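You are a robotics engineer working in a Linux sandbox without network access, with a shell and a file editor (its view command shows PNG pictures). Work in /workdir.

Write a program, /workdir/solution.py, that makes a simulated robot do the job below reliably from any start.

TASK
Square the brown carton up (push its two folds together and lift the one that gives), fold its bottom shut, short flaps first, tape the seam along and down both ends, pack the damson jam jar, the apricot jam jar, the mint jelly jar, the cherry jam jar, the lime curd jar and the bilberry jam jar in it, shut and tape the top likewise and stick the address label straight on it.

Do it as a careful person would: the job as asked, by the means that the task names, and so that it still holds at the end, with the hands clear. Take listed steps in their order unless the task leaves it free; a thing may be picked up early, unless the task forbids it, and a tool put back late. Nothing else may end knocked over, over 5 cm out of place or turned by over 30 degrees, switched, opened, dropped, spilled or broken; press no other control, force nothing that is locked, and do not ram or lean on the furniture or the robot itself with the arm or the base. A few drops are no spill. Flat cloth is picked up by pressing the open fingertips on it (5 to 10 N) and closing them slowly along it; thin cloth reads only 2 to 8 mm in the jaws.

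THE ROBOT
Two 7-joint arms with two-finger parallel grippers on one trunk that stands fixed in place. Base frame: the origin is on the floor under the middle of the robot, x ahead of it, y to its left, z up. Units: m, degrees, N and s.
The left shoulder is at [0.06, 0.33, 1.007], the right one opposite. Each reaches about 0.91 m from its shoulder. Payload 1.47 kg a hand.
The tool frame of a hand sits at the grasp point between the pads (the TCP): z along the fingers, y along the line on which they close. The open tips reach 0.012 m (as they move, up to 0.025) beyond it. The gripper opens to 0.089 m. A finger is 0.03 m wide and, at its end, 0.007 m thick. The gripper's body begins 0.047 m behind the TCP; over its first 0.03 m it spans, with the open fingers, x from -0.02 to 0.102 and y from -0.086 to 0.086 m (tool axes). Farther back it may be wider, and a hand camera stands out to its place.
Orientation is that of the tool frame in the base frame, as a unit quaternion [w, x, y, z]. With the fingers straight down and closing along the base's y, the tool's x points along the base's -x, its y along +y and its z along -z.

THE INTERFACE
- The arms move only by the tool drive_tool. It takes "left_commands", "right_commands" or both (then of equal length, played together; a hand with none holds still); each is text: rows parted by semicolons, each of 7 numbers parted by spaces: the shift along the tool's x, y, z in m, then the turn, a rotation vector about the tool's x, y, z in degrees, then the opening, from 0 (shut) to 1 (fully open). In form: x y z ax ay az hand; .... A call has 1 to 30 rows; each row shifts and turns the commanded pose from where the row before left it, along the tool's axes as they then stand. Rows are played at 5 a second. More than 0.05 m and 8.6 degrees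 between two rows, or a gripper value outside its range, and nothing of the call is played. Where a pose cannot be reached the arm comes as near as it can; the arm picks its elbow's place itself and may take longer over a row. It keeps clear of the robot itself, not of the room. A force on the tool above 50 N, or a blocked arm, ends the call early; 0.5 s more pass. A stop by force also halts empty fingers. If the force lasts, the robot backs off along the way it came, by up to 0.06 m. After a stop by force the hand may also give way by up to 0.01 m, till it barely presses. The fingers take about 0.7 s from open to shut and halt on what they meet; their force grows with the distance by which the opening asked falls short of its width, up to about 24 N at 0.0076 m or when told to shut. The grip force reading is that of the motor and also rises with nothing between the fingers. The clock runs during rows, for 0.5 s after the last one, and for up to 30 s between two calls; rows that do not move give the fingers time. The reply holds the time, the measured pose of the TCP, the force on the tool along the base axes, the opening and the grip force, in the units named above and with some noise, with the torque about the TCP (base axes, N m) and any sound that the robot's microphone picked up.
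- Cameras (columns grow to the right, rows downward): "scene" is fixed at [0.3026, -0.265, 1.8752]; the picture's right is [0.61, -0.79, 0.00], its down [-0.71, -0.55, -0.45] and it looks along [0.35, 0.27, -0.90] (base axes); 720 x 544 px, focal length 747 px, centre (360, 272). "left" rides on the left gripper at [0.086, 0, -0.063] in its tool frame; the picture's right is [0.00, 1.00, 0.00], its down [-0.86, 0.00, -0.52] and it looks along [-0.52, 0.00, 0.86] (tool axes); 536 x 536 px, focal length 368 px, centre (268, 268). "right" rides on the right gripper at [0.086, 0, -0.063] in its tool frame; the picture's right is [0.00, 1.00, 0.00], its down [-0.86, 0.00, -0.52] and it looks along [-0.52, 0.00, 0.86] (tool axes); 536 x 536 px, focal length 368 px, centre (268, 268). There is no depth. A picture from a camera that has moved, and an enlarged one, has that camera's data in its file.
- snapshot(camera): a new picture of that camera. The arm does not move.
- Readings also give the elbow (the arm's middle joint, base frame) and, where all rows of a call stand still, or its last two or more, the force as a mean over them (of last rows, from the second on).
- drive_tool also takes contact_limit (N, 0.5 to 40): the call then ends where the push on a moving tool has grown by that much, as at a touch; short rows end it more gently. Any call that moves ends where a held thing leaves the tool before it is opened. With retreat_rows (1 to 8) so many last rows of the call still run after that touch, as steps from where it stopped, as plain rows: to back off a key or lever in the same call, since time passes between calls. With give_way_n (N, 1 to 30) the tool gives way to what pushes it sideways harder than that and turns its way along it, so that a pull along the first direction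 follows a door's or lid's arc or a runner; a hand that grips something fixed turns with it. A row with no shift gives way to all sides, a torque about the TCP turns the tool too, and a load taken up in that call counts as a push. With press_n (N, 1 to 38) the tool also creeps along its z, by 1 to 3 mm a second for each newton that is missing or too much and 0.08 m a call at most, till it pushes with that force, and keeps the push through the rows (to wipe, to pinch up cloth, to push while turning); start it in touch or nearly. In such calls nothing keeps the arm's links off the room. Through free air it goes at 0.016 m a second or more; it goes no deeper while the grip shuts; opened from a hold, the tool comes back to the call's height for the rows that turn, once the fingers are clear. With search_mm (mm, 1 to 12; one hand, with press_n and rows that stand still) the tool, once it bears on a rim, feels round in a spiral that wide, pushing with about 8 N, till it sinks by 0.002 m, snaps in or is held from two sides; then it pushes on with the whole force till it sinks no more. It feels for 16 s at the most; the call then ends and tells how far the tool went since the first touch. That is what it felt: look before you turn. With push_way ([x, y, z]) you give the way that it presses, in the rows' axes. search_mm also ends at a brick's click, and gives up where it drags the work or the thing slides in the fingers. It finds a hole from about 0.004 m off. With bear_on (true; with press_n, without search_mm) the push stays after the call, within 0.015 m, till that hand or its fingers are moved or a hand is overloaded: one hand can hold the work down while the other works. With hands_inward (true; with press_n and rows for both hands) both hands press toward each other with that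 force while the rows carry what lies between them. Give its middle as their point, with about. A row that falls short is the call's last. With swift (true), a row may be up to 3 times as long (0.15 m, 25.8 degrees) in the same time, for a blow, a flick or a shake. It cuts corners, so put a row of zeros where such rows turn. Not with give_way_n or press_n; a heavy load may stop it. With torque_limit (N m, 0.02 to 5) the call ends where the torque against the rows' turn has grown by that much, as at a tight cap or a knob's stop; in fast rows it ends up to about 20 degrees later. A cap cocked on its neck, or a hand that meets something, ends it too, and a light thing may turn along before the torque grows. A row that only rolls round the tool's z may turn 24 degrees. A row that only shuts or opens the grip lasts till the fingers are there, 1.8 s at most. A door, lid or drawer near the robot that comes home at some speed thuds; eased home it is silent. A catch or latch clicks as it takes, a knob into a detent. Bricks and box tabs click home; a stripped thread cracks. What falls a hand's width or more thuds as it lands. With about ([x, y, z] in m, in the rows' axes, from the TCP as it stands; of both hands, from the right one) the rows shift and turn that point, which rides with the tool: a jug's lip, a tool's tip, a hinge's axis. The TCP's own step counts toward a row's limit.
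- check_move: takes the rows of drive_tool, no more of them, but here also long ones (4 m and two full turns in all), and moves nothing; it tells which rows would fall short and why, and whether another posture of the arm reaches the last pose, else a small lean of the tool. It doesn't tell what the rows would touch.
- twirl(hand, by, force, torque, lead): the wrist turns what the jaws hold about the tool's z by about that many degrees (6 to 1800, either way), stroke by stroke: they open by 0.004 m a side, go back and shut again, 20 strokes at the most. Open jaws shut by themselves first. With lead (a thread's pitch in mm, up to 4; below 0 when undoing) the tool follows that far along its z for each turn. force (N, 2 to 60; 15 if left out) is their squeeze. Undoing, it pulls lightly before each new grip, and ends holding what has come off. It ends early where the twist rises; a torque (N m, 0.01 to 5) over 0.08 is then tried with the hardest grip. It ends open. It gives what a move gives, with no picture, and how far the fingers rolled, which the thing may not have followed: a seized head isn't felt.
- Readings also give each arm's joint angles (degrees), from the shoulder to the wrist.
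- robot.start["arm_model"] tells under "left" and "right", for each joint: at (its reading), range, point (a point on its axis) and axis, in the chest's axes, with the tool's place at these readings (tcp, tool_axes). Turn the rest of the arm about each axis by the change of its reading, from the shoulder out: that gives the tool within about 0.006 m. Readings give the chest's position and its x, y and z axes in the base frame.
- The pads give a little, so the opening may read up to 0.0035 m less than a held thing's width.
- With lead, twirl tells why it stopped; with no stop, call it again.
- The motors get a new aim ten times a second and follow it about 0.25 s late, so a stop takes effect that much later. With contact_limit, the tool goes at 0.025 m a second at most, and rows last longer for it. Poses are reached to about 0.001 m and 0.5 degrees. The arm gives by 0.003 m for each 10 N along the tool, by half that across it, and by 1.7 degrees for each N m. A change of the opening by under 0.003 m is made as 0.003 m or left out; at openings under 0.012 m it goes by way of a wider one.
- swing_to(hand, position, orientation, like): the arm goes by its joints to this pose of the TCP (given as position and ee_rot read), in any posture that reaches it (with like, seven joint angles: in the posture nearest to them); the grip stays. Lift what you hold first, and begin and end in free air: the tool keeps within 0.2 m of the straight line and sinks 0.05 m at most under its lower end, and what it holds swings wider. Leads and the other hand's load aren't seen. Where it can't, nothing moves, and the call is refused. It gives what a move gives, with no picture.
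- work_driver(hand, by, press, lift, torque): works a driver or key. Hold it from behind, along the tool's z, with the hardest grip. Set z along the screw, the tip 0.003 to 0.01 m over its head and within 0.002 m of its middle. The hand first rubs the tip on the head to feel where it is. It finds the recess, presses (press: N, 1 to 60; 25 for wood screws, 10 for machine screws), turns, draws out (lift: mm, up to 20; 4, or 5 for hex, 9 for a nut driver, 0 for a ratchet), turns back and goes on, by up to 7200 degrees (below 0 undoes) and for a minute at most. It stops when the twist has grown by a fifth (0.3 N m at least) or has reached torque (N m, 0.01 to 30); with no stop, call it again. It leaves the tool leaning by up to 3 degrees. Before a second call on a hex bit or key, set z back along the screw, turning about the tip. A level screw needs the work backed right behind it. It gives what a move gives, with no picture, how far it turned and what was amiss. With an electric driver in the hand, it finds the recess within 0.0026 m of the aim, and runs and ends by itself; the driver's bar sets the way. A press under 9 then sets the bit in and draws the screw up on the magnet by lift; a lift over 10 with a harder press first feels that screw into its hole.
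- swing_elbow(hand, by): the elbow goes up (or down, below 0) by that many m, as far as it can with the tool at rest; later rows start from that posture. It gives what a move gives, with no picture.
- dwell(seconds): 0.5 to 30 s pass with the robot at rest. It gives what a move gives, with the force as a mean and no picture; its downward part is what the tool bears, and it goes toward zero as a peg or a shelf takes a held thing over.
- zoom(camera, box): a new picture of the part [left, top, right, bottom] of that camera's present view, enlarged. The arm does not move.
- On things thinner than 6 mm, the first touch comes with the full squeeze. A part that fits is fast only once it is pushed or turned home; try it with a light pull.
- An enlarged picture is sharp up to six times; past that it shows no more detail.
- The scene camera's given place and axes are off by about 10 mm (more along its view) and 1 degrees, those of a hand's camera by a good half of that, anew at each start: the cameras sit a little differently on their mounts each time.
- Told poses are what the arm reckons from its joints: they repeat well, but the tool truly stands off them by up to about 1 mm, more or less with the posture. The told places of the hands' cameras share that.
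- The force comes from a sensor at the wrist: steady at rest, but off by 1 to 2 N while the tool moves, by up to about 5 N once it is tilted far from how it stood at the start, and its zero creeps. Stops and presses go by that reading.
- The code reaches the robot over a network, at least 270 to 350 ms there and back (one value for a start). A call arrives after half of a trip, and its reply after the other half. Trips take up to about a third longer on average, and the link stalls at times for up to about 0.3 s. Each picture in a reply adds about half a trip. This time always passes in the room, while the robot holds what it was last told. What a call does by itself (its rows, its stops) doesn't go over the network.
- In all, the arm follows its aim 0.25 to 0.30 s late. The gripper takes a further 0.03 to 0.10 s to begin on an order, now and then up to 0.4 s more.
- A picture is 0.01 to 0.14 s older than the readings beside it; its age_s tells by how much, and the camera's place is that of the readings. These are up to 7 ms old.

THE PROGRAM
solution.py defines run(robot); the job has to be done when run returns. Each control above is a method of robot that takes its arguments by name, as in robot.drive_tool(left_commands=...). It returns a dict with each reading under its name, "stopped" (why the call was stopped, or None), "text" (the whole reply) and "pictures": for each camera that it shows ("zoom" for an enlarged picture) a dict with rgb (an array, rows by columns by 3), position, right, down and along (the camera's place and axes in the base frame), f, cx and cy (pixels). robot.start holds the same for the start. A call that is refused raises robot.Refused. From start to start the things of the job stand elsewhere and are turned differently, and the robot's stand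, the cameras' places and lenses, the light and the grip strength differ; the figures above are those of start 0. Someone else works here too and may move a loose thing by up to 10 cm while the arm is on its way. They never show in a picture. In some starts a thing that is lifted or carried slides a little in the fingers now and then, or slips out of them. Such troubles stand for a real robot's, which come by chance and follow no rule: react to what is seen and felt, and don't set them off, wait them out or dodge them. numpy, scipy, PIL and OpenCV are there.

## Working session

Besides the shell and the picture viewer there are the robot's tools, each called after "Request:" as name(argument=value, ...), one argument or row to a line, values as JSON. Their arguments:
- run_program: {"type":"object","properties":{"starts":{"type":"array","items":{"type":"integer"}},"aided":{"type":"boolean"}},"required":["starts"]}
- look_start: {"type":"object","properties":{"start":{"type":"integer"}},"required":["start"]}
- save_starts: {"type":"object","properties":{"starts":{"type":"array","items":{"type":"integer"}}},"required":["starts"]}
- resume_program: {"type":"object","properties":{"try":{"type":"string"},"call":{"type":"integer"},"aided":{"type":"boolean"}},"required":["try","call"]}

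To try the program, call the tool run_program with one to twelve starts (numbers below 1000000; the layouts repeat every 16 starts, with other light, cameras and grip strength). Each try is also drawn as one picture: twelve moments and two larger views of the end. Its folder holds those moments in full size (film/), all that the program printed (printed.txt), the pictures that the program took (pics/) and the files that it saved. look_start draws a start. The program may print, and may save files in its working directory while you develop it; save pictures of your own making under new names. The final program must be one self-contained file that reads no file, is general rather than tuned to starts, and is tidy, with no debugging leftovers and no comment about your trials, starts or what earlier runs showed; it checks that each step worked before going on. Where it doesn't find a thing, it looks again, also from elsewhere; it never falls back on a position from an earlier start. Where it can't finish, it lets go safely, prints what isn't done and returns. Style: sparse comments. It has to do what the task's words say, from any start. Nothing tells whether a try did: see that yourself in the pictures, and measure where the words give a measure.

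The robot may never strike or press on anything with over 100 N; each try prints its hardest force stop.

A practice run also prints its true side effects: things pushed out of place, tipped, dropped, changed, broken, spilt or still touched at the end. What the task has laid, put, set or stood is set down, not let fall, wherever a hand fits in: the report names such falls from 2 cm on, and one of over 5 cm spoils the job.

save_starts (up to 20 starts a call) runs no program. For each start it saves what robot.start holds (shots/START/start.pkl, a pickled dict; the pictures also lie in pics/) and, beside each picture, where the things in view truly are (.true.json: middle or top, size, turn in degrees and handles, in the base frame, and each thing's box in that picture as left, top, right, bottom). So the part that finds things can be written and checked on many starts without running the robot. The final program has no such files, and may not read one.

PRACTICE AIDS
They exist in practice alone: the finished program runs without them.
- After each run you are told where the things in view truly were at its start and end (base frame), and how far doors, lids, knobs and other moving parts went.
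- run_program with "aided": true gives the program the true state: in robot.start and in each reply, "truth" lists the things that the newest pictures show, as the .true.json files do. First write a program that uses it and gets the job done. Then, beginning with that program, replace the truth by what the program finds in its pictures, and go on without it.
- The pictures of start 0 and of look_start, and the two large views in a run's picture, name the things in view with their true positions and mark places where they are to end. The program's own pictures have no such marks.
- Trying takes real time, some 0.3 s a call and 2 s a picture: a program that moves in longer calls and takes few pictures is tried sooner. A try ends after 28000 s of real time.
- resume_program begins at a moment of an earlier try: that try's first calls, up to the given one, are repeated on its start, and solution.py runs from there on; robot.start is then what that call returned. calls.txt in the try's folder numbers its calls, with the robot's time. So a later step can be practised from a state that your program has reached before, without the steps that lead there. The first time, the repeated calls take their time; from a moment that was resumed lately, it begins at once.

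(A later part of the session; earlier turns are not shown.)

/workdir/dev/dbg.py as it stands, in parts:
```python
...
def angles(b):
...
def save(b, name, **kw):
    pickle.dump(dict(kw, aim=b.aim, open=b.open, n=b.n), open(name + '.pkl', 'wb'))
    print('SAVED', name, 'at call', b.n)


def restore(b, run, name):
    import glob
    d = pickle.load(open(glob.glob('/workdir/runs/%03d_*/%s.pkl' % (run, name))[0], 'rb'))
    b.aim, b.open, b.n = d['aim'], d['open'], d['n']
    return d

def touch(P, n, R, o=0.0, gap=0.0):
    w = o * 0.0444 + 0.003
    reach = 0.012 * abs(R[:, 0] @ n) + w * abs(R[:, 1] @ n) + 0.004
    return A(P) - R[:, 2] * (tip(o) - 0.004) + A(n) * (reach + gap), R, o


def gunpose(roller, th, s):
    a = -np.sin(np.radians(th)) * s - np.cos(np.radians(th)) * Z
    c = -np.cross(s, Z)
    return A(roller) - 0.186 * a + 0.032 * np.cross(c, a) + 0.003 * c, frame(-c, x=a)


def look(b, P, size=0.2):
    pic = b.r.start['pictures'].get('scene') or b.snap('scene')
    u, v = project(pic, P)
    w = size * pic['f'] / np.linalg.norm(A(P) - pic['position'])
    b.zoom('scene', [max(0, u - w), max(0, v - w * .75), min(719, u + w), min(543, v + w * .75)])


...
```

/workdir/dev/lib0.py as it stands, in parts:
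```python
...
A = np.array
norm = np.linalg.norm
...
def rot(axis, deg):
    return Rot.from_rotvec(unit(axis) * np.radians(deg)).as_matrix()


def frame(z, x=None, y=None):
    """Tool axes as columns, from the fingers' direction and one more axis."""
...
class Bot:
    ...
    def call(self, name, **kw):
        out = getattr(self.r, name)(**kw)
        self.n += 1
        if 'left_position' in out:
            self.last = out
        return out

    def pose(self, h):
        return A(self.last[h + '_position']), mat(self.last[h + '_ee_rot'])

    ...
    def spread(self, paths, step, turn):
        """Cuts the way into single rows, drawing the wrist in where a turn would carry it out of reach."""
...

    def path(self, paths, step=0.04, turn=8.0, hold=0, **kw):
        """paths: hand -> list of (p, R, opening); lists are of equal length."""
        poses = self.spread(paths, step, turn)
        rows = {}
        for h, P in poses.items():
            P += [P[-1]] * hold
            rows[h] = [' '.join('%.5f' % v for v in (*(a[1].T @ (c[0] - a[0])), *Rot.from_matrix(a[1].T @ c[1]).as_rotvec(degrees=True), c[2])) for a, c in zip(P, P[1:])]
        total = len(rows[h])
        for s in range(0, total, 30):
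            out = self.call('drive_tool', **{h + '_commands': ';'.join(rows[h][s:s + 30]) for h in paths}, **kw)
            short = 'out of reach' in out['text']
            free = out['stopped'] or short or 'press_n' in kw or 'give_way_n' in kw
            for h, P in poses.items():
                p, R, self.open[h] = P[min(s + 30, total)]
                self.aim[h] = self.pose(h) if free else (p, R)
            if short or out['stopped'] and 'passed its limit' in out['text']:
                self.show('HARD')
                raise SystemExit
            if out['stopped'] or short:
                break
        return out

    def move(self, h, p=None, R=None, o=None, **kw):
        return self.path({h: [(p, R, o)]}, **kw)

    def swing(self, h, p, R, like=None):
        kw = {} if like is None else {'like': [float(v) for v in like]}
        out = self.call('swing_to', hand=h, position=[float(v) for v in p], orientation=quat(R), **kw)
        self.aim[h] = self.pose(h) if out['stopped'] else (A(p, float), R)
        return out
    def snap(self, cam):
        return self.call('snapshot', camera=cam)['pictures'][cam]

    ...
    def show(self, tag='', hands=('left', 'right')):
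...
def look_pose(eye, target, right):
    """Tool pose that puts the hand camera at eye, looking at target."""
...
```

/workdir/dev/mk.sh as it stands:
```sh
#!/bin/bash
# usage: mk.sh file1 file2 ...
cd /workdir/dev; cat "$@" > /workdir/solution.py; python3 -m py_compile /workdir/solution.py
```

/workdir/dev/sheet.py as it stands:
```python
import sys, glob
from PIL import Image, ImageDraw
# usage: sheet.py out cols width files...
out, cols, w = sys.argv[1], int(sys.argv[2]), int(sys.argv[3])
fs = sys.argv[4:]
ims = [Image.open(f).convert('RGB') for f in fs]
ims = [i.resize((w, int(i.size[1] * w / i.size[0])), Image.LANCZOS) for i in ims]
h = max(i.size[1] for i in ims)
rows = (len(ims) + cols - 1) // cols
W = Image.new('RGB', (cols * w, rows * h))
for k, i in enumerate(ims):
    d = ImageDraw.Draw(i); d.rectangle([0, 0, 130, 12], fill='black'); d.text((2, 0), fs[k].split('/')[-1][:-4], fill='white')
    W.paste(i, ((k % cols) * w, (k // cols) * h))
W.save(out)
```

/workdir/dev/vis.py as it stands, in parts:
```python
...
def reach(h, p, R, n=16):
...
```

Request:
resume_program(
  try="runs/024_start7",
  call=87,
  aided=true,
)

```text
start 7: the program ran to its end; ended at 190 s after 5 calls; force stops 0; side effects: jam carton back bottom is still touched; jam carton front bottom is still touched; parcel gun is still touched; picture: runs/027_start7/film.png
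truly, at the start (base frame, m): damson jam jar middle [0.458, 0.333, 0.772], turned 129.0 degrees; brown carton inside top [0.56, 0.085, 0.828], turned -90.0 degrees; apricot jam jar middle [0.779, 0.159, 0.772], turned -10.0 degrees; mint jelly jar middle [0.763, 0.256, 0.772], turned -133.0 degrees; cherry jam jar middle [0.784, -0.215, 0.772], turned -85.0 degrees; lime curd jar middle [0.489, -0.253, 0.772], turned 7.0 degrees; bilberry jam jar middle [0.695, -0.262, 0.772], turned -99.0 degrees; address label middle [0.63, 0.385, 0.816], turned -90.0 degrees; brown carton left bottom flap middle [0.515, 0.12, 0.749], turned to 0.0 degrees (shut 90.0, open 0.0); brown carton back bottom flap middle [0.511, -0.085, 0.752], turned to 0.0 degrees (shut 90.0, open 0.0); brown carton front bottom flap middle [0.511, 0.085, 0.742], turned to 0.0 degrees (shut 90.0, open 0.0); brown carton left wall middle [0.605, 0.12, 0.749], turned to 2.0 degrees (shut 90.0, open 0.0); brown carton back wall middle [0.605, -0.085, 0.752], turned to 178.0 degrees (shut 90.0, open 0.0); label feeder middle [0.656, 0.385, 0.777], turned -90.0 degrees; brown carton left top flap middle [0.695, 0.12, 0.749], turned to 0.0 degrees (shut 90.0, open 0.0)
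truly, at the end (base frame, m): brown carton middle [0.578, -0.059, 0.876], turned 4.0 degrees; damson jam jar middle [0.458, 0.333, 0.772], turned 129.0 degrees; brown carton inside top [0.571, 0.027, 0.921], turned 4.0 degrees; apricot jam jar middle [0.779, 0.159, 0.772], turned -10.0 degrees; mint jelly jar middle [0.763, 0.256, 0.772], turned -133.0 degrees; cherry jam jar middle [0.784, -0.215, 0.772], turned -85.0 degrees; lime curd jar middle [0.489, -0.253, 0.772], turned 7.0 degrees; bilberry jam jar middle [0.695, -0.262, 0.772], turned -99.0 degrees; address label middle [0.63, 0.385, 0.816], turned -90.0 degrees; brown carton left bottom flap middle [0.49, 0.023, 0.923], turned to 90.0 degrees (shut 90.0, open 0.0); red tape gun middle [0.741, 0.041, 1.045], turned 11.0 degrees; brown carton back bottom flap middle [0.563, 0.071, 0.927], turned to 90.3 degrees (shut 90.0, open 0.0); brown carton front bottom flap middle [0.574, -0.016, 0.927], turned to 90.3 degrees (shut 90.0, open 0.0); brown carton back wall middle [0.559, 0.114, 0.876], turned to 88.3 degrees (shut 90.0, open 0.0); brown carton right bottom flap middle [0.647, 0.032, 0.923], turned to 90.0 degrees (shut 90.0, open 0.0); brown carton back top flap middle [0.559, 0.114, 0.783], turned to -0.4 degrees (shut 90.0, open 0.0)
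truly, parts that move: brown carton left bottom flap turns from 90 (shut) to 0 (open) degrees: 0 at the start, 0 to 90 on the way, 90 at the end; brown carton back bottom flap turns from 90 (shut) to 0 (open) degrees: 0 at the start, 0 to 90.3 on the way, 90.3 at the end; brown carton front bottom flap turns from 90 (shut) to 0 (open) degrees: 0 at the start, 0 to 90.3 on the way, 90.3 at the end; brown carton left wall turns from 90 (shut) to 0 (open) degrees: 2 at the start, 2 to 2 on the way, 2 at the end; brown carton back wall turns from 90 (shut) to 0 (open) degrees: 178 at the start, 88.3 to 178 on the way, 88.3 at the end; brown carton left top flap turns from 90 (shut) to 0 (open) degrees: 0 at the start, 0 to 0 on the way, 0 at the end; brown carton right bottom flap turns from 90 (shut) to 0 (open) degrees: 90 at the start, 90 to 90 on the way, 90 at the end; brown carton back top flap turns from 90 (shut) to 0 (open) degrees: -0.4 at the start, -0.4 to -0.4 on the way, -0.4 at the end
[88 t=184] 0.132 | R 0.726 0.035 1.065 e(0.7 -0.2 1.2) F(2.0 -3.2 -6.0) o=22.1
[0.26, -0.14, 0.03]
[89 t=186] 0.129 | R 0.723 0.034 1.065 e(1.2 -0.4 1.1) F(3.8 -3.0 -6.3) o=22.1
[0.33, -0.47, 0.03]
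[90 t=187] 0.126 | R 0.721 0.033 1.065 e(1.9 -0.9 1.8) F(5.4 -2.7 -6.6) o=22.1 heard: rip
[0.36, -0.74, 0.08]
[91 t=189] up | L 0.501 0.025 0.957 e(1.5 -1.2 6.9) F(-1.9 0.9 14.6) o=36.0 | R 0.721 0.033 1.085 e(1.8 -1.3 1.3) F(5.1 -2.8 -6.0) o=22.1 heard: rip
{'name': 'red tape gun', 'centre': [0.741, 0.041, 1.045], 'size': [0.307, 0.125, 0.058], 'yaw': 11.0, 'tilt': 91, 'foot_top_z': [0.886, 1.204], 'handles': [[0.716, 0.039, 1.136]]}
      Bb=90 Bt=-0 Bw=88 Fb=90 Lb=90 Rb=90 root [0.578, -0.059, 0.876] yaw 4.0 tilt 90
SAVED up at call 92
```

```bash
cd /workdir/dev
cat > e1.py <<'EOF'
def run(robot):
    b = Bot(robot); restore(b, 27, 'up')
    C = A([0.571, 0.027, 0.876]); Q = rot(Z, 4); u = Q @ X; v = Q @ Y
    G = lambda x, z, th: gunpose(C + x * u + z * Z, th, -u)
    b.path({'right': [G(.126, .048, 3), G(.123, .054, 3), G(.118, .057, 3), G(.10, .057, 3)]}, step=0.005, hold=2); b.show('corner'); angles(b)
    b.path({'right': [G(.06, .057, 10)]}, step=0.01, hold=2); b.show('top', ['right'])
    p, R = b.aim['left']
    RL = Q @ frame(rot(X, -35) @ -Z, x=-Y)
    P = C + 0.02 * u + 0.0525 * Z
    b.path({'left': [(p + [-0.02, 0, 0.04],), (p + [0, 0.15, 0.06],), touch(P + 0.15 * v, Z, RL, 0.5, 0.06)]}); angles(b)
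    b.path({'right': [G(-.09, .0565, 55)]}, step=0.01, hold=2); b.show('top', ['right'])
    b.path({'left': [touch(P, Z, RL, 0.5, 0.03), touch(P, Z, RL, 0.5, 0.005), touch(P, Z, RL, 0.5, -0.006)]}, hold=2); b.show('hold'); angles(b)
    b.path({'right': [G(-.118, .0565, 62), G(-.125, .054, 65), G(-.128, .048, 68)]}, step=0.005, hold=2); b.show('corner'); angles(b)
    b.path({'right': [G(-.128, .025, 70)]}, step=0.005, hold=2); b.show('down'); angles(b)
    b.path({'right': [G(-.128, .0, 70)]}, step=0.005, hold=2); b.show('down'); angles(b)
    save(b, 'down')
    for th in (55, 48, 42, 36, 30):
        out = b.path({'right': [G(-.128 - max(0, 45 - th) * 0.0003, .0, th)]}, hold=2); b.show(th, ['right']); print(out['right_torque'])
    look(b, C - 0.12 * u)
    for x in (0.14, 0.16, 0.19):
        b.path({'right': [G(-x, .0, 30)]}, hold=2); b.show(x, ['right'])
    look(b, C - 0.12 * u)
    save(b, 'cut')
EOF
./mk.sh lib0.py dbg.py e1.py
```

```text
(no output)
```

Request:
resume_program(
  try="runs/027_start7",
  call=92,
  aided=true,
)

```text
start 7: the program ran to its end; ended at 203 s after 4 calls; force stops 1, the hardest at 53 N; side effects: parcel gun is still touched; picture: runs/028_start7/film.png
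truly, at the start (base frame, m): damson jam jar middle [0.458, 0.333, 0.772], turned 129.0 degrees; brown carton inside top [0.56, 0.085, 0.828], turned -90.0 degrees; apricot jam jar middle [0.779, 0.159, 0.772], turned -10.0 degrees; mint jelly jar middle [0.763, 0.256, 0.772], turned -133.0 degrees; cherry jam jar middle [0.784, -0.215, 0.772], turned -85.0 degrees; lime curd jar middle [0.489, -0.253, 0.772], turned 7.0 degrees; bilberry jam jar middle [0.695, -0.262, 0.772], turned -99.0 degrees; address label middle [0.63, 0.385, 0.816], turned -90.0 degrees; brown carton left bottom flap middle [0.515, 0.12, 0.749], turned to 0.0 degrees (shut 90.0, open 0.0); brown carton back bottom flap middle [0.511, -0.085, 0.752], turned to 0.0 degrees (shut 90.0, open 0.0); brown carton front bottom flap middle [0.511, 0.085, 0.742], turned to 0.0 degrees (shut 90.0, open 0.0); brown carton left wall middle [0.605, 0.12, 0.749], turned to 2.0 degrees (shut 90.0, open 0.0); brown carton back wall middle [0.605, -0.085, 0.752], turned to 178.0 degrees (shut 90.0, open 0.0); label feeder middle [0.656, 0.385, 0.777], turned -90.0 degrees; brown carton left top flap middle [0.695, 0.12, 0.749], turned to 0.0 degrees (shut 90.0, open 0.0)
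truly, at the end (base frame, m): brown carton middle [0.577, -0.056, 0.876], turned 4.0 degrees; damson jam jar middle [0.458, 0.333, 0.772], turned 129.0 degrees; brown carton inside top [0.571, 0.03, 0.921], turned 4.0 degrees; apricot jam jar middle [0.779, 0.159, 0.772], turned -10.0 degrees; mint jelly jar middle [0.763, 0.256, 0.772], turned -133.0 degrees; cherry jam jar middle [0.784, -0.215, 0.772], turned -85.0 degrees; bilberry jam jar middle [0.695, -0.262, 0.772], turned -99.0 degrees; address label middle [0.63, 0.385, 0.816], turned -90.0 degrees; brown carton left bottom flap middle [0.49, 0.026, 0.923], turned to 90.0 degrees (shut 90.0, open 0.0); red tape gun middle [0.547, 0.011, 1.086], turned 2.0 degrees; brown carton left wall middle [0.447, 0.021, 0.876], turned to 91.7 degrees (shut 90.0, open 0.0); brown carton back bottom flap middle [0.562, 0.074, 0.927], turned to 90.3 degrees (shut 90.0, open 0.0); brown carton front bottom flap middle [0.574, -0.013, 0.927], turned to 90.3 degrees (shut 90.0, open 0.0); brown carton back wall middle [0.559, 0.117, 0.876], turned to 88.3 degrees (shut 90.0, open 0.0); brown carton right bottom flap middle [0.647, 0.035, 0.923], turned to 90.0 degrees (shut 90.0, open 0.0); brown carton back top flap middle [0.559, 0.116, 0.783], turned to 0.4 degrees (shut 90.0, open 0.0)
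truly, parts that move: brown carton left bottom flap turns from 90 (shut) to 0 (open) degrees: 0 at the start, 0 to 90 on the way, 90 at the end; brown carton back bottom flap turns from 90 (shut) to 0 (open) degrees: 0 at the start, 0 to 90.3 on the way, 90.3 at the end; brown carton front bottom flap turns from 90 (shut) to 0 (open) degrees: 0 at the start, 0 to 90.3 on the way, 90.3 at the end; brown carton left wall turns from 90 (shut) to 0 (open) degrees: 2 at the start, 2 to 91.7 on the way, 91.7 at the end; brown carton back wall turns from 90 (shut) to 0 (open) degrees: 178 at the start, 88.3 to 178 on the way, 88.3 at the end; brown carton left top flap turns from 90 (shut) to 0 (open) degrees: 0 at the start, 0 to 0 on the way, 0 at the end; brown carton right bottom flap turns from 90 (shut) to 0 (open) degrees: 90 at the start, 90 to 90 on the way, 90 at the end; brown carton back top flap turns from 90 (shut) to 0 (open) degrees: -0.4 at the start, -0.5 to 0.4 on the way, 0.4 at the end
[93 t=194] corner | L 0.501 0.025 0.957 e(1.5 -1.2 6.9) F(-1.2 0.8 14.2) o=36.0 | R 0.693 0.033 1.125 e(-0.0 -0.0 4.4) F(1.2 -3.2 0.9) o=22.1 heard: rip, rip, rip
      Bb=90 Bt=-0 Bw=88 Fb=90 Lb=90 Rb=90 root [0.578, -0.059, 0.876] yaw 4.0 tilt 90
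[94 t=197] top | R 0.630 0.028 1.126 e(-0.7 -0.0 4.3) F(1.1 -3.1 1.5) o=22.1 heard: rip
      Bb=90 Bt=-0 Bw=88 Fb=90 Lb=90 Rb=90 root [0.578, -0.059, 0.876] yaw 4.0 tilt 90
[96 t=203] HARD | L 0.463 0.028 0.976 e(-18.8 -8.8 -13.7) F(-0.8 0.1 -0.3) o=34.8 | R 0.510 0.002 1.111 e(0.0 0.0 0.0) F(1.8 -5.3 -5.2) o=22.1 STOP heard: rip, rip stops so far: 1, the hardest at 53 N stopped in row 17 (left hand): the force on the tool passed its limit at 53 N (the readings are from after the stop) (hand on the
```

```bash
cd /workdir; grep -rh "left the tool" runs/*/printed.txt | head -3 | cut -c100-600; ls runs/028_start7; tail -5 runs/028_start7/calls.txt
cd dev; python3 - <<'EOF'
s=open('lib0.py').read()
a=s.index("    def path(self"); e=s.index("    def move(self")
s=s[:a]+'''    def path(self, paths, step=0.04, turn=8.0, hold=0, **kw):
        """paths: hand -> list of (p, R, opening); lists are of equal length."""
        poses = self.spread(paths, step, turn)
        rows = {}
        for h, P in poses.items():
            P += [P[-1]] * hold
            rows[h] = [' '.join('%.5f' % v for v in (*(a[1].T @ (c[0] - a[0])), *Rot.from_matrix(a[1].T @ c[1]).as_rotvec(degrees=True), c[2])) for a, c in zip(P, P[1:])]
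        total = len(rows[h])
        for s in range(0, total, 30):
            out = self.call('drive_tool', **{h + '_commands': ';'.join(rows[h][s:s + 30]) for h in paths}, **kw)
            short = 'out of reach' in out['text']
            at = re.search(r'stopped in row (\\d+)', out['text'])
            done = min(s + (int(at[1]) if at else 30), total)
            free = out['stopped'] or short or 'press_n' in kw or 'give_way_n' in kw
            for h, P in poses.items():
                p, R, self.open[h] = P[done]
                self.aim[h] = self.pose(h) if free else (p, R)
            if short or out['stopped'] and 'passed its limit' in out['text']:
                self.show('HARD')
                raise SystemExit
            if out['stopped'] and 'left the tool' in out['text']:
                print('RESUME', out['stopped'], '|', [l for l in out['text'].split('\\n') if 'left the tool' in l])
                return self.path({h: P[done:] for h, P in poses.items()}, max(step, 0.01) * 1.1, turn * 1.05, **kw)
            if out['stopped'] or short:
                break
        return out

'''+s[e:]
s="import re\n"+s
open('lib0.py','w').write(s)
EOF
./mk.sh lib0.py dbg.py e1.py
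```

```text
right hand): the held thing left the tool; the commanded pose is now the measured one
calls.txt
film
film.png
pics
printed.txt
solution.py
92 189.8 s snapshot
93 194.0 s drive_tool
94 196.7 s drive_tool
95 198.7 s drive_tool
96 202.8 s drive_tool
```

Request:
resume_program(
  try="runs/027_start7",
  call=92,
  aided=true,
)

```text
start 7: the program ran to its end; ended at 236 s after 20 calls; force stops 0; side effects: jam carton back bottom is still touched; parcel gun is still touched; picture: runs/029_start7/film.png
truly, at the start (base frame, m): damson jam jar middle [0.458, 0.333, 0.772], turned 129.0 degrees; brown carton inside top [0.56, 0.085, 0.828], turned -90.0 degrees; apricot jam jar middle [0.779, 0.159, 0.772], turned -10.0 degrees; mint jelly jar middle [0.763, 0.256, 0.772], turned -133.0 degrees; cherry jam jar middle [0.784, -0.215, 0.772], turned -85.0 degrees; lime curd jar middle [0.489, -0.253, 0.772], turned 7.0 degrees; bilberry jam jar middle [0.695, -0.262, 0.772], turned -99.0 degrees; address label middle [0.63, 0.385, 0.816], turned -90.0 degrees; brown carton left bottom flap middle [0.515, 0.12, 0.749], turned to 0.0 degrees (shut 90.0, open 0.0); brown carton back bottom flap middle [0.511, -0.085, 0.752], turned to 0.0 degrees (shut 90.0, open 0.0); brown carton front bottom flap middle [0.511, 0.085, 0.742], turned to 0.0 degrees (shut 90.0, open 0.0); brown carton left wall middle [0.605, 0.12, 0.749], turned to 2.0 degrees (shut 90.0, open 0.0); brown carton back wall middle [0.605, -0.085, 0.752], turned to 178.0 degrees (shut 90.0, open 0.0); label feeder middle [0.656, 0.385, 0.777], turned -90.0 degrees; brown carton left top flap middle [0.695, 0.12, 0.749], turned to 0.0 degrees (shut 90.0, open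 0.0)
truly, at the end (base frame, m): brown carton middle [0.586, -0.057, 0.876], turned 4.0 degrees; damson jam jar middle [0.458, 0.333, 0.772], turned 129.0 degrees; brown carton inside top [0.58, 0.03, 0.921], turned 4.0 degrees; apricot jam jar middle [0.779, 0.159, 0.772], turned -10.0 degrees; mint jelly jar middle [0.763, 0.256, 0.772], turned -133.0 degrees; cherry jam jar middle [0.784, -0.215, 0.772], turned -85.0 degrees; lime curd jar middle [0.489, -0.253, 0.772], turned 7.0 degrees; bilberry jam jar middle [0.695, -0.262, 0.772], turned -99.0 degrees; address label middle [0.63, 0.385, 0.816], turned -90.0 degrees; brown carton back bottom flap middle [0.572, 0.073, 0.927], turned to 90.3 degrees (shut 90.0, open 0.0); brown carton front bottom flap middle [0.583, -0.013, 0.927], turned to 90.2 degrees (shut 90.0, open 0.0); red tape gun middle [0.35, 0.014, 1.031], turned 3.0 degrees; brown carton right bottom flap middle [0.656, 0.034, 0.923], turned to 90.0 degrees (shut 90.0, open 0.0); brown carton left bottom flap middle [0.499, 0.026, 0.923], turned to 90.0 degrees (shut 90.0, open 0.0); brown carton back wall middle [0.569, 0.116, 0.876], turned to 88.3 degrees (shut 90.0, open 0.0); brown carton right wall middle [0.699, 0.039, 0.876], turned to 91.7 degrees (shut 90.0, open 0.0)
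truly, parts that move: brown carton left bottom flap turns from 90 (shut) to 0 (open) degrees: 0 at the start, 0 to 90 on the way, 90 at the end; brown carton back bottom flap turns from 90 (shut) to 0 (open) degrees: 0 at the start, 0 to 90.3 on the way, 90.3 at the end; brown carton front bottom flap turns from 90 (shut) to 0 (open) degrees: 0 at the start, 0 to 90.3 on the way, 90.2 at the end; brown carton left wall turns from 90 (shut) to 0 (open) degrees: 2 at the start, 2 to 91.7 on the way, 91.7 at the end; brown carton back wall turns from 90 (shut) to 0 (open) degrees: 178 at the start, 88.3 to 178 on the way, 88.3 at the end; brown carton left top flap turns from 90 (shut) to 0 (open) degrees: 0 at the start, 0 to 0 on the way, 0 at the end; brown carton right bottom flap turns from 90 (shut) to 0 (open) degrees: 90 at the start, 90 to 90 on the way, 90 at the end; brown carton back top flap turns from 90 (shut) to 0 (open) degrees: -0.4 at the start, -0.5 to 0.3 on the way, 0 at the end
[93 t=194] corner | L 0.501 0.025 0.957 e(1.5 -1.2 6.9) F(-1.2 0.8 14.2) o=36.0 | R 0.693 0.033 1.125 e(-0.0 -0.0 4.4) F(1.2 -3.2 0.9) o=22.1 heard: rip, rip, rip
      Bb=90 Bt=-0 Bw=88 Fb=90 Lb=90 Rb=90 root [0.578, -0.059, 0.876] yaw 4.0 tilt 90
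[94 t=197] top | R 0.630 0.028 1.126 e(-0.7 -0.0 4.3) F(1.1 -3.1 1.5) o=22.1 heard: rip
RESUME stopped in row 3 (left hand): the held thing left the tool; the commanded pose is now the measured one | ['stopped in row 3 (left hand): the held thing left the tool; the commanded pose is now the measured one']
      Bb=90 Bt=0 Bw=88 Fb=90 Lb=90 Rb=90 root [0.578, -0.058, 0.876] yaw 4.0 tilt 90
[98 t=211] top | R 0.347 0.009 1.070 e(-0.6 0.2 4.4) F(0.1 -3.5 -1.8) o=22.1
[99 t=213] hold | L 0.592 0.039 0.956 e(1.7 -0.8 6.8) F(-1.9 0.9 10.0) o=44.9 | R 0.347 0.009 1.070 e(-0.6 0.2 4.4) F(0.7 -3.9 -2.3) o=22.1
      Bb=90 Bt=-0 Bw=88 Fb=90 Lb=90 Rb=90 root [0.578, -0.058, 0.876] yaw 4.0 tilt 90
[100 t=218] corner | L 0.592 0.039 0.956 e(1.7 -0.8 6.8) F(-1.0 -0.3 10.2) o=44.4 | R 0.280 0.005 1.029 e(-3.5 0.7 5.3) F(-4.1 -3.5 0.5) o=22.1 heard: rip
      Bb=90 Bt=-0 Bw=88 Fb=90 Lb=90 Rb=90 root [0.578, -0.058, 0.876] yaw 4.0 tilt 90
[101 t=221] down | L 0.594 0.040 0.956 e(4.1 0.2 6.5) F(3.5 -0.3 8.0) o=44.9 | R 0.274 0.006 1.002 e(-6.0 2.1 7.8) F(-11.7 -4.0 7.3) o=24.8
      Bb=90 Bt=0 Bw=88 Fb=90 Lb=90 Rb=90 root [0.584, -0.057, 0.876] yaw 4.0 tilt 90
[102 t=223] down | L 0.594 0.040 0.956 e(4.1 0.0 6.5) F(2.4 -0.1 8.7) o=44.9 | R 0.279 0.004 0.974 e(-0.7 0.6 4.1) F(0.6 -3.3 -6.0) o=22.1
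      Bb=90 Bt=0 Bw=88 Fb=90 Lb=90 Rb=90 root [0.586, -0.056, 0.876] yaw 4.0 tilt 90
SAVED down at call 102
[103 t=225] 55 | R 0.309 0.006 1.013 e(-0.6 -0.0 4.3) F(0.8 -3.1 -5.8) o=22.1
[0.24, 0.32, 0.08]
[104 t=226] 48 | R 0.326 0.006 1.028 e(-0.6 -0.5 4.1) F(0.8 -3.2 -5.9) o=22.1
[0.24, 0.3, 0.03]
[105 t=228] 42 | R 0.341 0.008 1.039 e(-0.8 0.0 3.6) F(0.8 -3.4 -6.1) o=22.1
[0.27, 0.29, 0.07]
[106 t=229] 36 | R 0.357 0.009 1.049 e(-0.4 0.3 3.5) F(0.7 -3.4 -5.9) o=22.1
[0.26, 0.27, 0.03]
[107 t=231] 30 | R 0.373 0.011 1.057 e(-0.7 0.3 3.5) F(0.8 -3.2 -5.8) o=22.1 heard: snap
[0.23, 0.28, -0.02]
[109 t=233] 0.14 | R 0.366 0.010 1.057 e(-0.1 0.2 4.0) F(0.8 -3.3 -6.0) o=22.1
[110 t=234] 0.16 | R 0.346 0.008 1.057 e(-0.8 -0.3 3.8) F(0.6 -3.3 -6.0) o=22.1
[111 t=236] 0.19 | R 0.316 0.006 1.057 e(-0.5 0.1 3.6) F(0.4 -3.3 -6.0) o=22.1
SAVED cut at call 112
```

```bash
cd /workdir; python3 dev/sheet.py tmp/a.png 2 640 runs/029_start7/pics/*zoom.png runs/029_start7/film/*{8,9}*.png; ls runs/029_start7/film
```

```text
00_189s.png
01_189s.png
02_190s.png
03_190s.png
04_203s.png
05_203s.png
06_218s.png
07_218s.png
08_231s.png
09_231s.png
10_236s.png
11_236s.png
```

View /workdir/runs/029_start7/film.png

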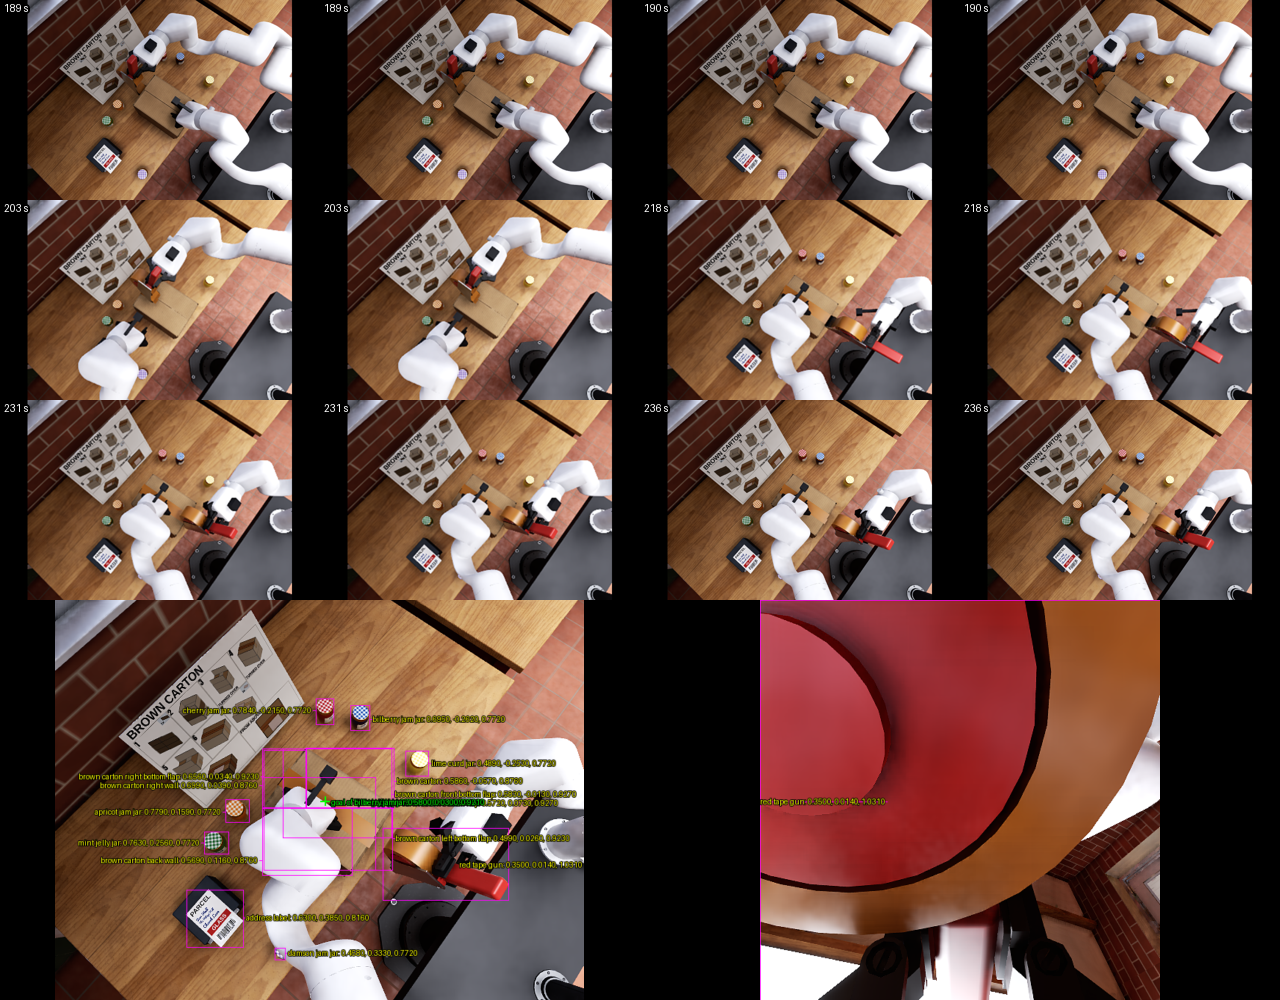

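```bash
cd /workdir/dev
cat > e1.py <<'EOF'
def run(robot):
    b = Bot(robot); restore(b, 29, 'cut')
    C = A([0.580, 0.03, 0.876]); Q = rot(Z, 4); u = Q @ X; v = Q @ Y
    p, R = b.aim['right']
    b.path({'right': [(p + [0, -.1, .1],), (A([0.5, -0.4, 1.1]), frame(-Z, x=X))], 'left': [(b.aim['left'][0] + [0, .02, .05],), (b.aim['left'][0] + [0, .1, .15], None, 1)]})
    b.snap('scene'); angles(b)
    look(b, C)
    b.move('left', *look_pose(C + [-0.27, 0.12, 0.15], C + [-0.12, 0, 0.0], -Y)); b.snap('left')
    b.move('left', *look_pose(C + [0, 0.25, 0.25], C, -X))
    b.move('left', *look_pose(C + [0.17, 0.2, 0.12], C + [0.12, 0, 0.0], -X)); b.snap('left')
EOF
./mk.sh lib0.py dbg.py e1.py
```

```text
(no output)
```

Request:
resume_program(
  try="runs/029_start7",
  call=112,
  aided=true,
)

```text
start 7: the program ran to its end; ended at 247 s after 5 calls; force stops 0; side effects: parcel gun is still touched; picture: runs/030_start7/film.png
truly, at the start (base frame, m): damson jam jar middle [0.458, 0.333, 0.772], turned 129.0 degrees; brown carton inside top [0.56, 0.085, 0.828], turned -90.0 degrees; apricot jam jar middle [0.779, 0.159, 0.772], turned -10.0 degrees; mint jelly jar middle [0.763, 0.256, 0.772], turned -133.0 degrees; cherry jam jar middle [0.784, -0.215, 0.772], turned -85.0 degrees; lime curd jar middle [0.489, -0.253, 0.772], turned 7.0 degrees; bilberry jam jar middle [0.695, -0.262, 0.772], turned -99.0 degrees; address label middle [0.63, 0.385, 0.816], turned -90.0 degrees; brown carton left bottom flap middle [0.515, 0.12, 0.749], turned to 0.0 degrees (shut 90.0, open 0.0); brown carton back bottom flap middle [0.511, -0.085, 0.752], turned to 0.0 degrees (shut 90.0, open 0.0); brown carton front bottom flap middle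 [0.511, 0.085, 0.742], turned to 0.0 degrees (shut 90.0, open 0.0); brown carton left wall middle [0.605, 0.12, 0.749], turned to 2.0 degrees (shut 90.0, open 0.0); brown carton back wall middle [0.605, -0.085, 0.752], turned to 178.0 degrees (shut 90.0, open 0.0); label feeder middle [0.656, 0.385, 0.777], turned -90.0 degrees; brown carton left top flap middle [0.695, 0.12, 0.749], turned to 0.0 degrees (shut 90.0, open 0.0)
truly, at the end (base frame, m): brown carton middle [0.584, -0.055, 0.876], turned 4.0 degrees; damson jam jar middle [0.458, 0.333, 0.772], turned 129.0 degrees; brown carton inside top [0.578, 0.031, 0.921], turned 4.0 degrees; apricot jam jar middle [0.779, 0.159, 0.772], turned -10.0 degrees; mint jelly jar middle [0.763, 0.256, 0.772], turned -133.0 degrees; cherry jam jar middle [0.784, -0.215, 0.772], turned -85.0 degrees; lime curd jar middle [0.489, -0.253, 0.772], turned 7.0 degrees; bilberry jam jar middle [0.695, -0.262, 0.772], turned -99.0 degrees; address label middle [0.63, 0.385, 0.816], turned -90.0 degrees; red tape gun middle [0.54, -0.382, 1.096], turned 0.0 degrees; brown carton left wall middle [0.453, 0.023, 0.876], turned to 91.7 degrees (shut 90.0, open 0.0); brown carton left bottom flap middle [0.496, 0.027, 0.923], turned to 90.0 degrees (shut 90.0, open 0.0); brown carton back bottom flap middle [0.569, 0.075, 0.927], turned to 90.3 degrees (shut 90.0, open 0.0); brown carton back wall middle [0.566, 0.118, 0.876], turned to 88.3 degrees (shut 90.0, open 0.0); brown carton front bottom flap middle [0.581, -0.012, 0.927], turned to 90.2 degrees (shut 90.0, open 0.0); brown carton back top flap middle [0.566, 0.118, 0.783], turned to 0.2 degrees (shut 90.0, open 0.0)
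truly, parts that move: brown carton left bottom flap turns from 90 (shut) to 0 (open) degrees: 0 at the start, 0 to 90 on the way, 90 at the end; brown carton back bottom flap turns from 90 (shut) to 0 (open) degrees: 0 at the start, 0 to 90.3 on the way, 90.3 at the end; brown carton front bottom flap turns from 90 (shut) to 0 (open) degrees: 0 at the start, 0 to 90.3 on the way, 90.2 at the end; brown carton left wall turns from 90 (shut) to 0 (open) degrees: 2 at the start, 2 to 91.7 on the way, 91.7 at the end; brown carton back wall turns from 90 (shut) to 0 (open) degrees: 178 at the start, 88.3 to 178 on the way, 88.3 at the end; brown carton left top flap turns from 90 (shut) to 0 (open) degrees: 0 at the start, 0 to 0 on the way, 0 at the end; brown carton right bottom flap turns from 90 (shut) to 0 (open) degrees: 90 at the start, 90 to 90 on the way, 90 at the end; brown carton back top flap turns from 90 (shut) to 0 (open) degrees: -0.4 at the start, -0.5 to 0.3 on the way, 0.2 at the end
      Bb=90 Bw=88 Fb=90 Lb=90 Lw=92 Rb=90 root [0.584, -0.055, 0.876] yaw 4.0 tilt 90
[117 t=247] HARD | L 0.355 0.103 0.945 e(0.0 0.0 0.0) F(-1.6 0.1 2.0) o=88.8 | R 0.500 -0.399 1.102 e(0.1 0.8 1.9) F(0.1 0.0 -4.3) o=22.1 left hand out of reach, approached as far as the arm can: row 11 (row 11: joint 1, 5 at its end (1 is at the shoulder); short by 0
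```

```bash
cd /workdir/dev; cat > e1.py <<'EOF'
def run(robot):
    b = Bot(robot); b.n = 116; b.open['right'] = 0
    print(b.last['left_joint angles'])
    C = A([0.578, 0.031, 0.876]); Q = rot(Z, 4); u = Q @ X; v = Q @ Y
    b.move('left', *look_pose(C + [-0.2, 0.1, 0.22], C + [-0.12, 0, 0.0], -Y)); b.snap('left'); print(b.last['left_joint angles'])
    b.move('left', *look_pose(C + [0, 0.25, 0.3], C, -X)); print(b.last['left_joint angles'])
    b.move('left', *look_pose(C + [0.19, 0.22, 0.15], C + [0.12, 0, 0.0], -X)); b.snap('left')
EOF
./mk.sh lib0.py dbg.py e1.py
```

```text
(no output)
```

Request:
resume_program(
  try="runs/030_start7",
  call=116,
)

```text
start 7: the program ran to its end; ended at 252 s after 4 calls; force stops 0; side effects: parcel gun is still touched; picture: runs/031_start7/film.png
truly, at the start (base frame, m): damson jam jar middle [0.458, 0.333, 0.772], turned 129.0 degrees; brown carton inside top [0.56, 0.085, 0.828], turned -90.0 degrees; apricot jam jar middle [0.779, 0.159, 0.772], turned -10.0 degrees; mint jelly jar middle [0.763, 0.256, 0.772], turned -133.0 degrees; cherry jam jar middle [0.784, -0.215, 0.772], turned -85.0 degrees; lime curd jar middle [0.489, -0.253, 0.772], turned 7.0 degrees; bilberry jam jar middle [0.695, -0.262, 0.772], turned -99.0 degrees; address label middle [0.63, 0.385, 0.816], turned -90.0 degrees; brown carton left bottom flap middle [0.515, 0.12, 0.749], turned to 0.0 degrees (shut 90.0, open 0.0); brown carton back bottom flap middle [0.511, -0.085, 0.752], turned to 0.0 degrees (shut 90.0, open 0.0); brown carton front bottom flap middle [0.511, 0.085, 0.742], turned to 0.0 degrees (shut 90.0, open 0.0); brown carton left wall middle [0.605, 0.12, 0.749], turned to 2.0 degrees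 (shut 90.0, open 0.0); brown carton back wall middle [0.605, -0.085, 0.752], turned to 178.0 degrees (shut 90.0, open 0.0); label feeder middle [0.656, 0.385, 0.777], turned -90.0 degrees; brown carton left top flap middle [0.695, 0.12, 0.749], turned to 0.0 degrees (shut 90.0, open 0.0)
truly, at the end (base frame, m): brown carton middle [0.584, -0.055, 0.876], turned 4.0 degrees; damson jam jar middle [0.458, 0.333, 0.772], turned 129.0 degrees; brown carton inside top [0.578, 0.031, 0.921], turned 4.0 degrees; apricot jam jar middle [0.779, 0.159, 0.772], turned -10.0 degrees; mint jelly jar middle [0.763, 0.256, 0.772], turned -133.0 degrees; cherry jam jar middle [0.784, -0.215, 0.772], turned -85.0 degrees; lime curd jar middle [0.489, -0.253, 0.772], turned 7.0 degrees; bilberry jam jar middle [0.695, -0.262, 0.772], turned -99.0 degrees; address label middle [0.63, 0.385, 0.816], turned -90.0 degrees; red tape gun middle [0.54, -0.382, 1.097], turned 0.0 degrees; brown carton right wall middle [0.697, 0.04, 0.876], turned to 91.7 degrees (shut 90.0, open 0.0); brown carton right bottom flap middle [0.654, 0.036, 0.923], turned to 90.0 degrees (shut 90.0, open 0.0); brown carton back wall middle [0.566, 0.118, 0.876], turned to 88.3 degrees (shut 90.0, open 0.0); brown carton back bottom flap middle [0.569, 0.075, 0.927], turned to 90.3 degrees (shut 90.0, open 0.0); brown carton back top flap middle [0.566, 0.118, 0.783], turned to 0.2 degrees (shut 90.0, open 0.0); brown carton front bottom flap middle [0.581, -0.012, 0.927], turned to 90.2 degrees (shut 90.0, open 0.0)
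truly, parts that move: brown carton left bottom flap turns from 90 (shut) to 0 (open) degrees: 0 at the start, 0 to 90 on the way, 90 at the end; brown carton back bottom flap turns from 90 (shut) to 0 (open) degrees: 0 at the start, 0 to 90.3 on the way, 90.3 at the end; brown carton front bottom flap turns from 90 (shut) to 0 (open) degrees: 0 at the start, 0 to 90.2 on the way, 90.2 at the end; brown carton left wall turns from 90 (shut) to 0 (open) degrees: 2 at the start, 2 to 91.7 on the way, 91.7 at the end; brown carton back wall turns from 90 (shut) to 0 (open) degrees: 178 at the start, 88.3 to 178 on the way, 88.3 at the end; brown carton left top flap turns from 90 (shut) to 0 (open) degrees: 0 at the start, 0 to 0 on the way, -0 at the end; brown carton right bottom flap turns from 90 (shut) to 0 (open) degrees: 90 at the start, 90 to 90 on the way, 90 at the end; brown carton right wall turns from 90 (shut) to 0 (open) degrees: 91.7 at the start, 91.7 to 91.7 on the way, 91.7 at the end
[-22.8, 10.0, 33.0, 92.8, 30.0, 72.3, -84.3]
[2.8, -52.5, 58.1, 164.3, 89.6, 7.8, -16.0]
[-29.2, 16.5, 13.9, 100.6, 62.6, 93.3, -119.4]
[120 t=251] HARD | L 0.722 0.202 0.955 e(0.0 0.0 0.0) F(-1.9 -0.1 1.0) o=88.8 | R 0.500 -0.400 1.102 e(0.0 0.4 0.3) F(0.4 -0.1 -3.9) o=22.1 left hand out of reach, approached as far as the arm can: row 6 (row 6: the arm is stretched; short by 0.028 m and 3.0 degrees)
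```

```bash
cd /workdir; python3 dev/sheet.py tmp/a.png 2 640 runs/030_start7/pics/*zoom.png $(ls runs/031_start7/pics/*left.png | tail -1)
```

```text
(no output)
```

View /workdir/tmp/a.png

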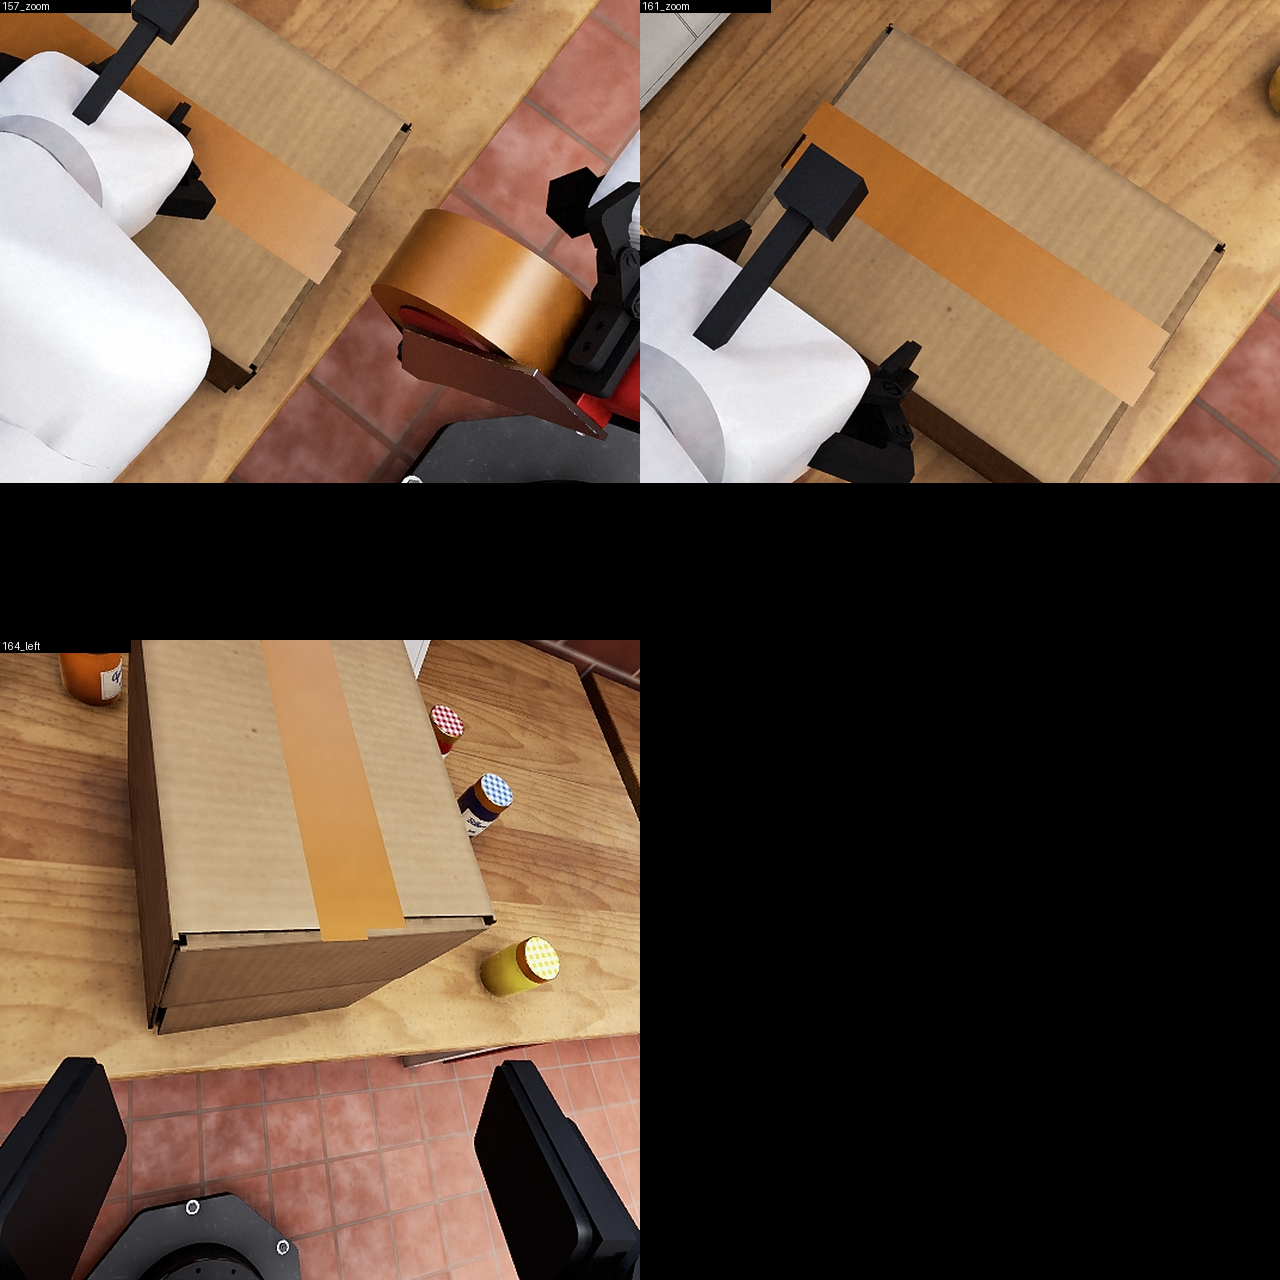

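```bash
cd /workdir/dev
python3 - <<'EOF'
s=open('lib0.py').read()
a=s.index("            if short or out['stopped'] and 'passed"); e=s.index("    def move(self")
s=s[:a]+'''            if short or out['stopped'] and 'passed its limit' in out['text']:
                self.show('HARD')
                raise SystemExit
            if out['stopped']:
                # a stop takes the push off both hands
                idle = {h: self.aim[h] for h in self.aim if h not in paths and norm(self.aim[h][0] - self.pose(h)[0]) > 0.0015}
                self.aim = {h: self.pose(h) for h in self.aim}
                if 'left the tool' in out['stopped']:
                    print('RESUME', self.n)
                    rest = {h: P[done:] for h, P in poses.items()}
                    rest.update({h: [a] * (total + 1 - done) for h, a in idle.items()})
                    return self.path(rest, max(step, 0.01) * 1.1, turn * 1.05, **kw)
                if idle:
                    self.path({h: [a] for h, a in idle.items()})
                break
        return out

'''+s[e:]
open('lib0.py','w').write(s)
EOF
cat > /tmp/t.py <<'EOF'
exec(open('vis.py').read()); exec(open('dbg.py').read())
for t in (0,20,40):
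  for sx in (1,-1):
    print(t,sx); R=frame(rot(Y,t)@X,x=sx*Y); reach('left',A([0.585,0.385,0.816])-R[:,2]*0.025,R,10)
EOF
python3 /tmp/t.py
```

```text
0 1
   left [  73.   73.  -55.  150. -151.   80.  -32.] margin 24 elbow [0.186 0.066 1.062] wrist [0.313 0.321 0.856]
   left [ -44.   34.   26.  151.  158.   87. -104.] margin 17 elbow [0.221 0.454 1.225] wrist [0.313 0.403 0.89 ]
0 -1
   left [-46.  34.  27. 151. 158.  86.  75.] margin 17 elbow [0.218 0.461 1.223] wrist [0.313 0.404 0.889]
   left [  55.   52.  -48.  152. -164.   90.  128.] margin 11 elbow [0.237 0.147 1.16 ] wrist [0.313 0.338 0.876]
   left [-121. -110.  122.  139.   37.  -88.   -4.] margin 6 elbow [0.237 0.126 0.882] wrist [0.313 0.461 0.81 ]
20 1
   left [-14.  13.   4. 148. 169.  52. -87.] margin 6 elbow [0.175 0.355 1.28 ] wrist [0.356 0.381 0.98 ]
   left [  61.  115.  -78.  146.    3.  -90. -165.] margin 3 elbow [0.233 0.127 0.876] wrist [0.336 0.458 0.927]
20 -1
   left [-11.  42.  -1. 148. -11. -80. -92.] margin 15 elbow [0.291 0.377 1.189] wrist [0.304 0.383 0.838]
   left [-20.  13.  10. 148. 168.  51.  92.] margin 7 elbow [0.174 0.362 1.28 ] wrist [0.356 0.383 0.98 ]
   left [-131.  -80.  117.  146.   -5.  -89.  -25.] margin 6 elbow [0.288 0.141 1.035] wrist [0.319 0.454 0.879]
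40 1
   left [-41.  24.  33. 152.   1. -42.  73.] margin 29 elbow [0.199 0.413 1.257] wrist [0.33  0.363 0.935]
   left [ 32.  13. -37. 136. 154.  19. -62.] margin 21 elbow [0.169 0.299 1.282] wrist [0.42  0.349 1.042]
   left [ 100.  -32. -113.  135. -158.   17. -144.] margin 17 elbow [0.136 0.49  1.246] wrist [0.406 0.446 1.025]
   left [ -73.   25.   61.  134. -166.   15. -129.] margin 9 elbow [0.147 0.458 1.262] wrist [0.415 0.433 1.036]
   left [  54.   97.  -90.  139.  -36.  -89. -173.] margin 2 elbow [0.275 0.127 0.973] wrist [0.383 0.46  0.998]
40 -1
   left [ -94.   57.   77.  140. -141.   31.   -2.] margin 34 elbow [0.093 0.585 1.157] wrist [0.375 0.461 0.989]
   left [-133.  -51.  110.  145.  -41.  -62.  -33.] margin 33 elbow [0.259 0.189 1.177] wrist [0.35  0.449 0.959]
   left [ 29.  30. -47. 149. -32. -50. -59.] margin 32 elbow [0.233 0.277 1.243] wrist [0.335 0.424 0.941]
   left [ 12.  11. -18. 135. 159.  17. 110.] margin 16 elbow [0.168 0.323 1.284] wrist [0.423 0.359 1.046]
   left [  84.   87.  -84.  147.  142.   66. -166.] margin 9 elbow [0.141 0.044 1.016] wrist [0.365 0.311 0.977]
```

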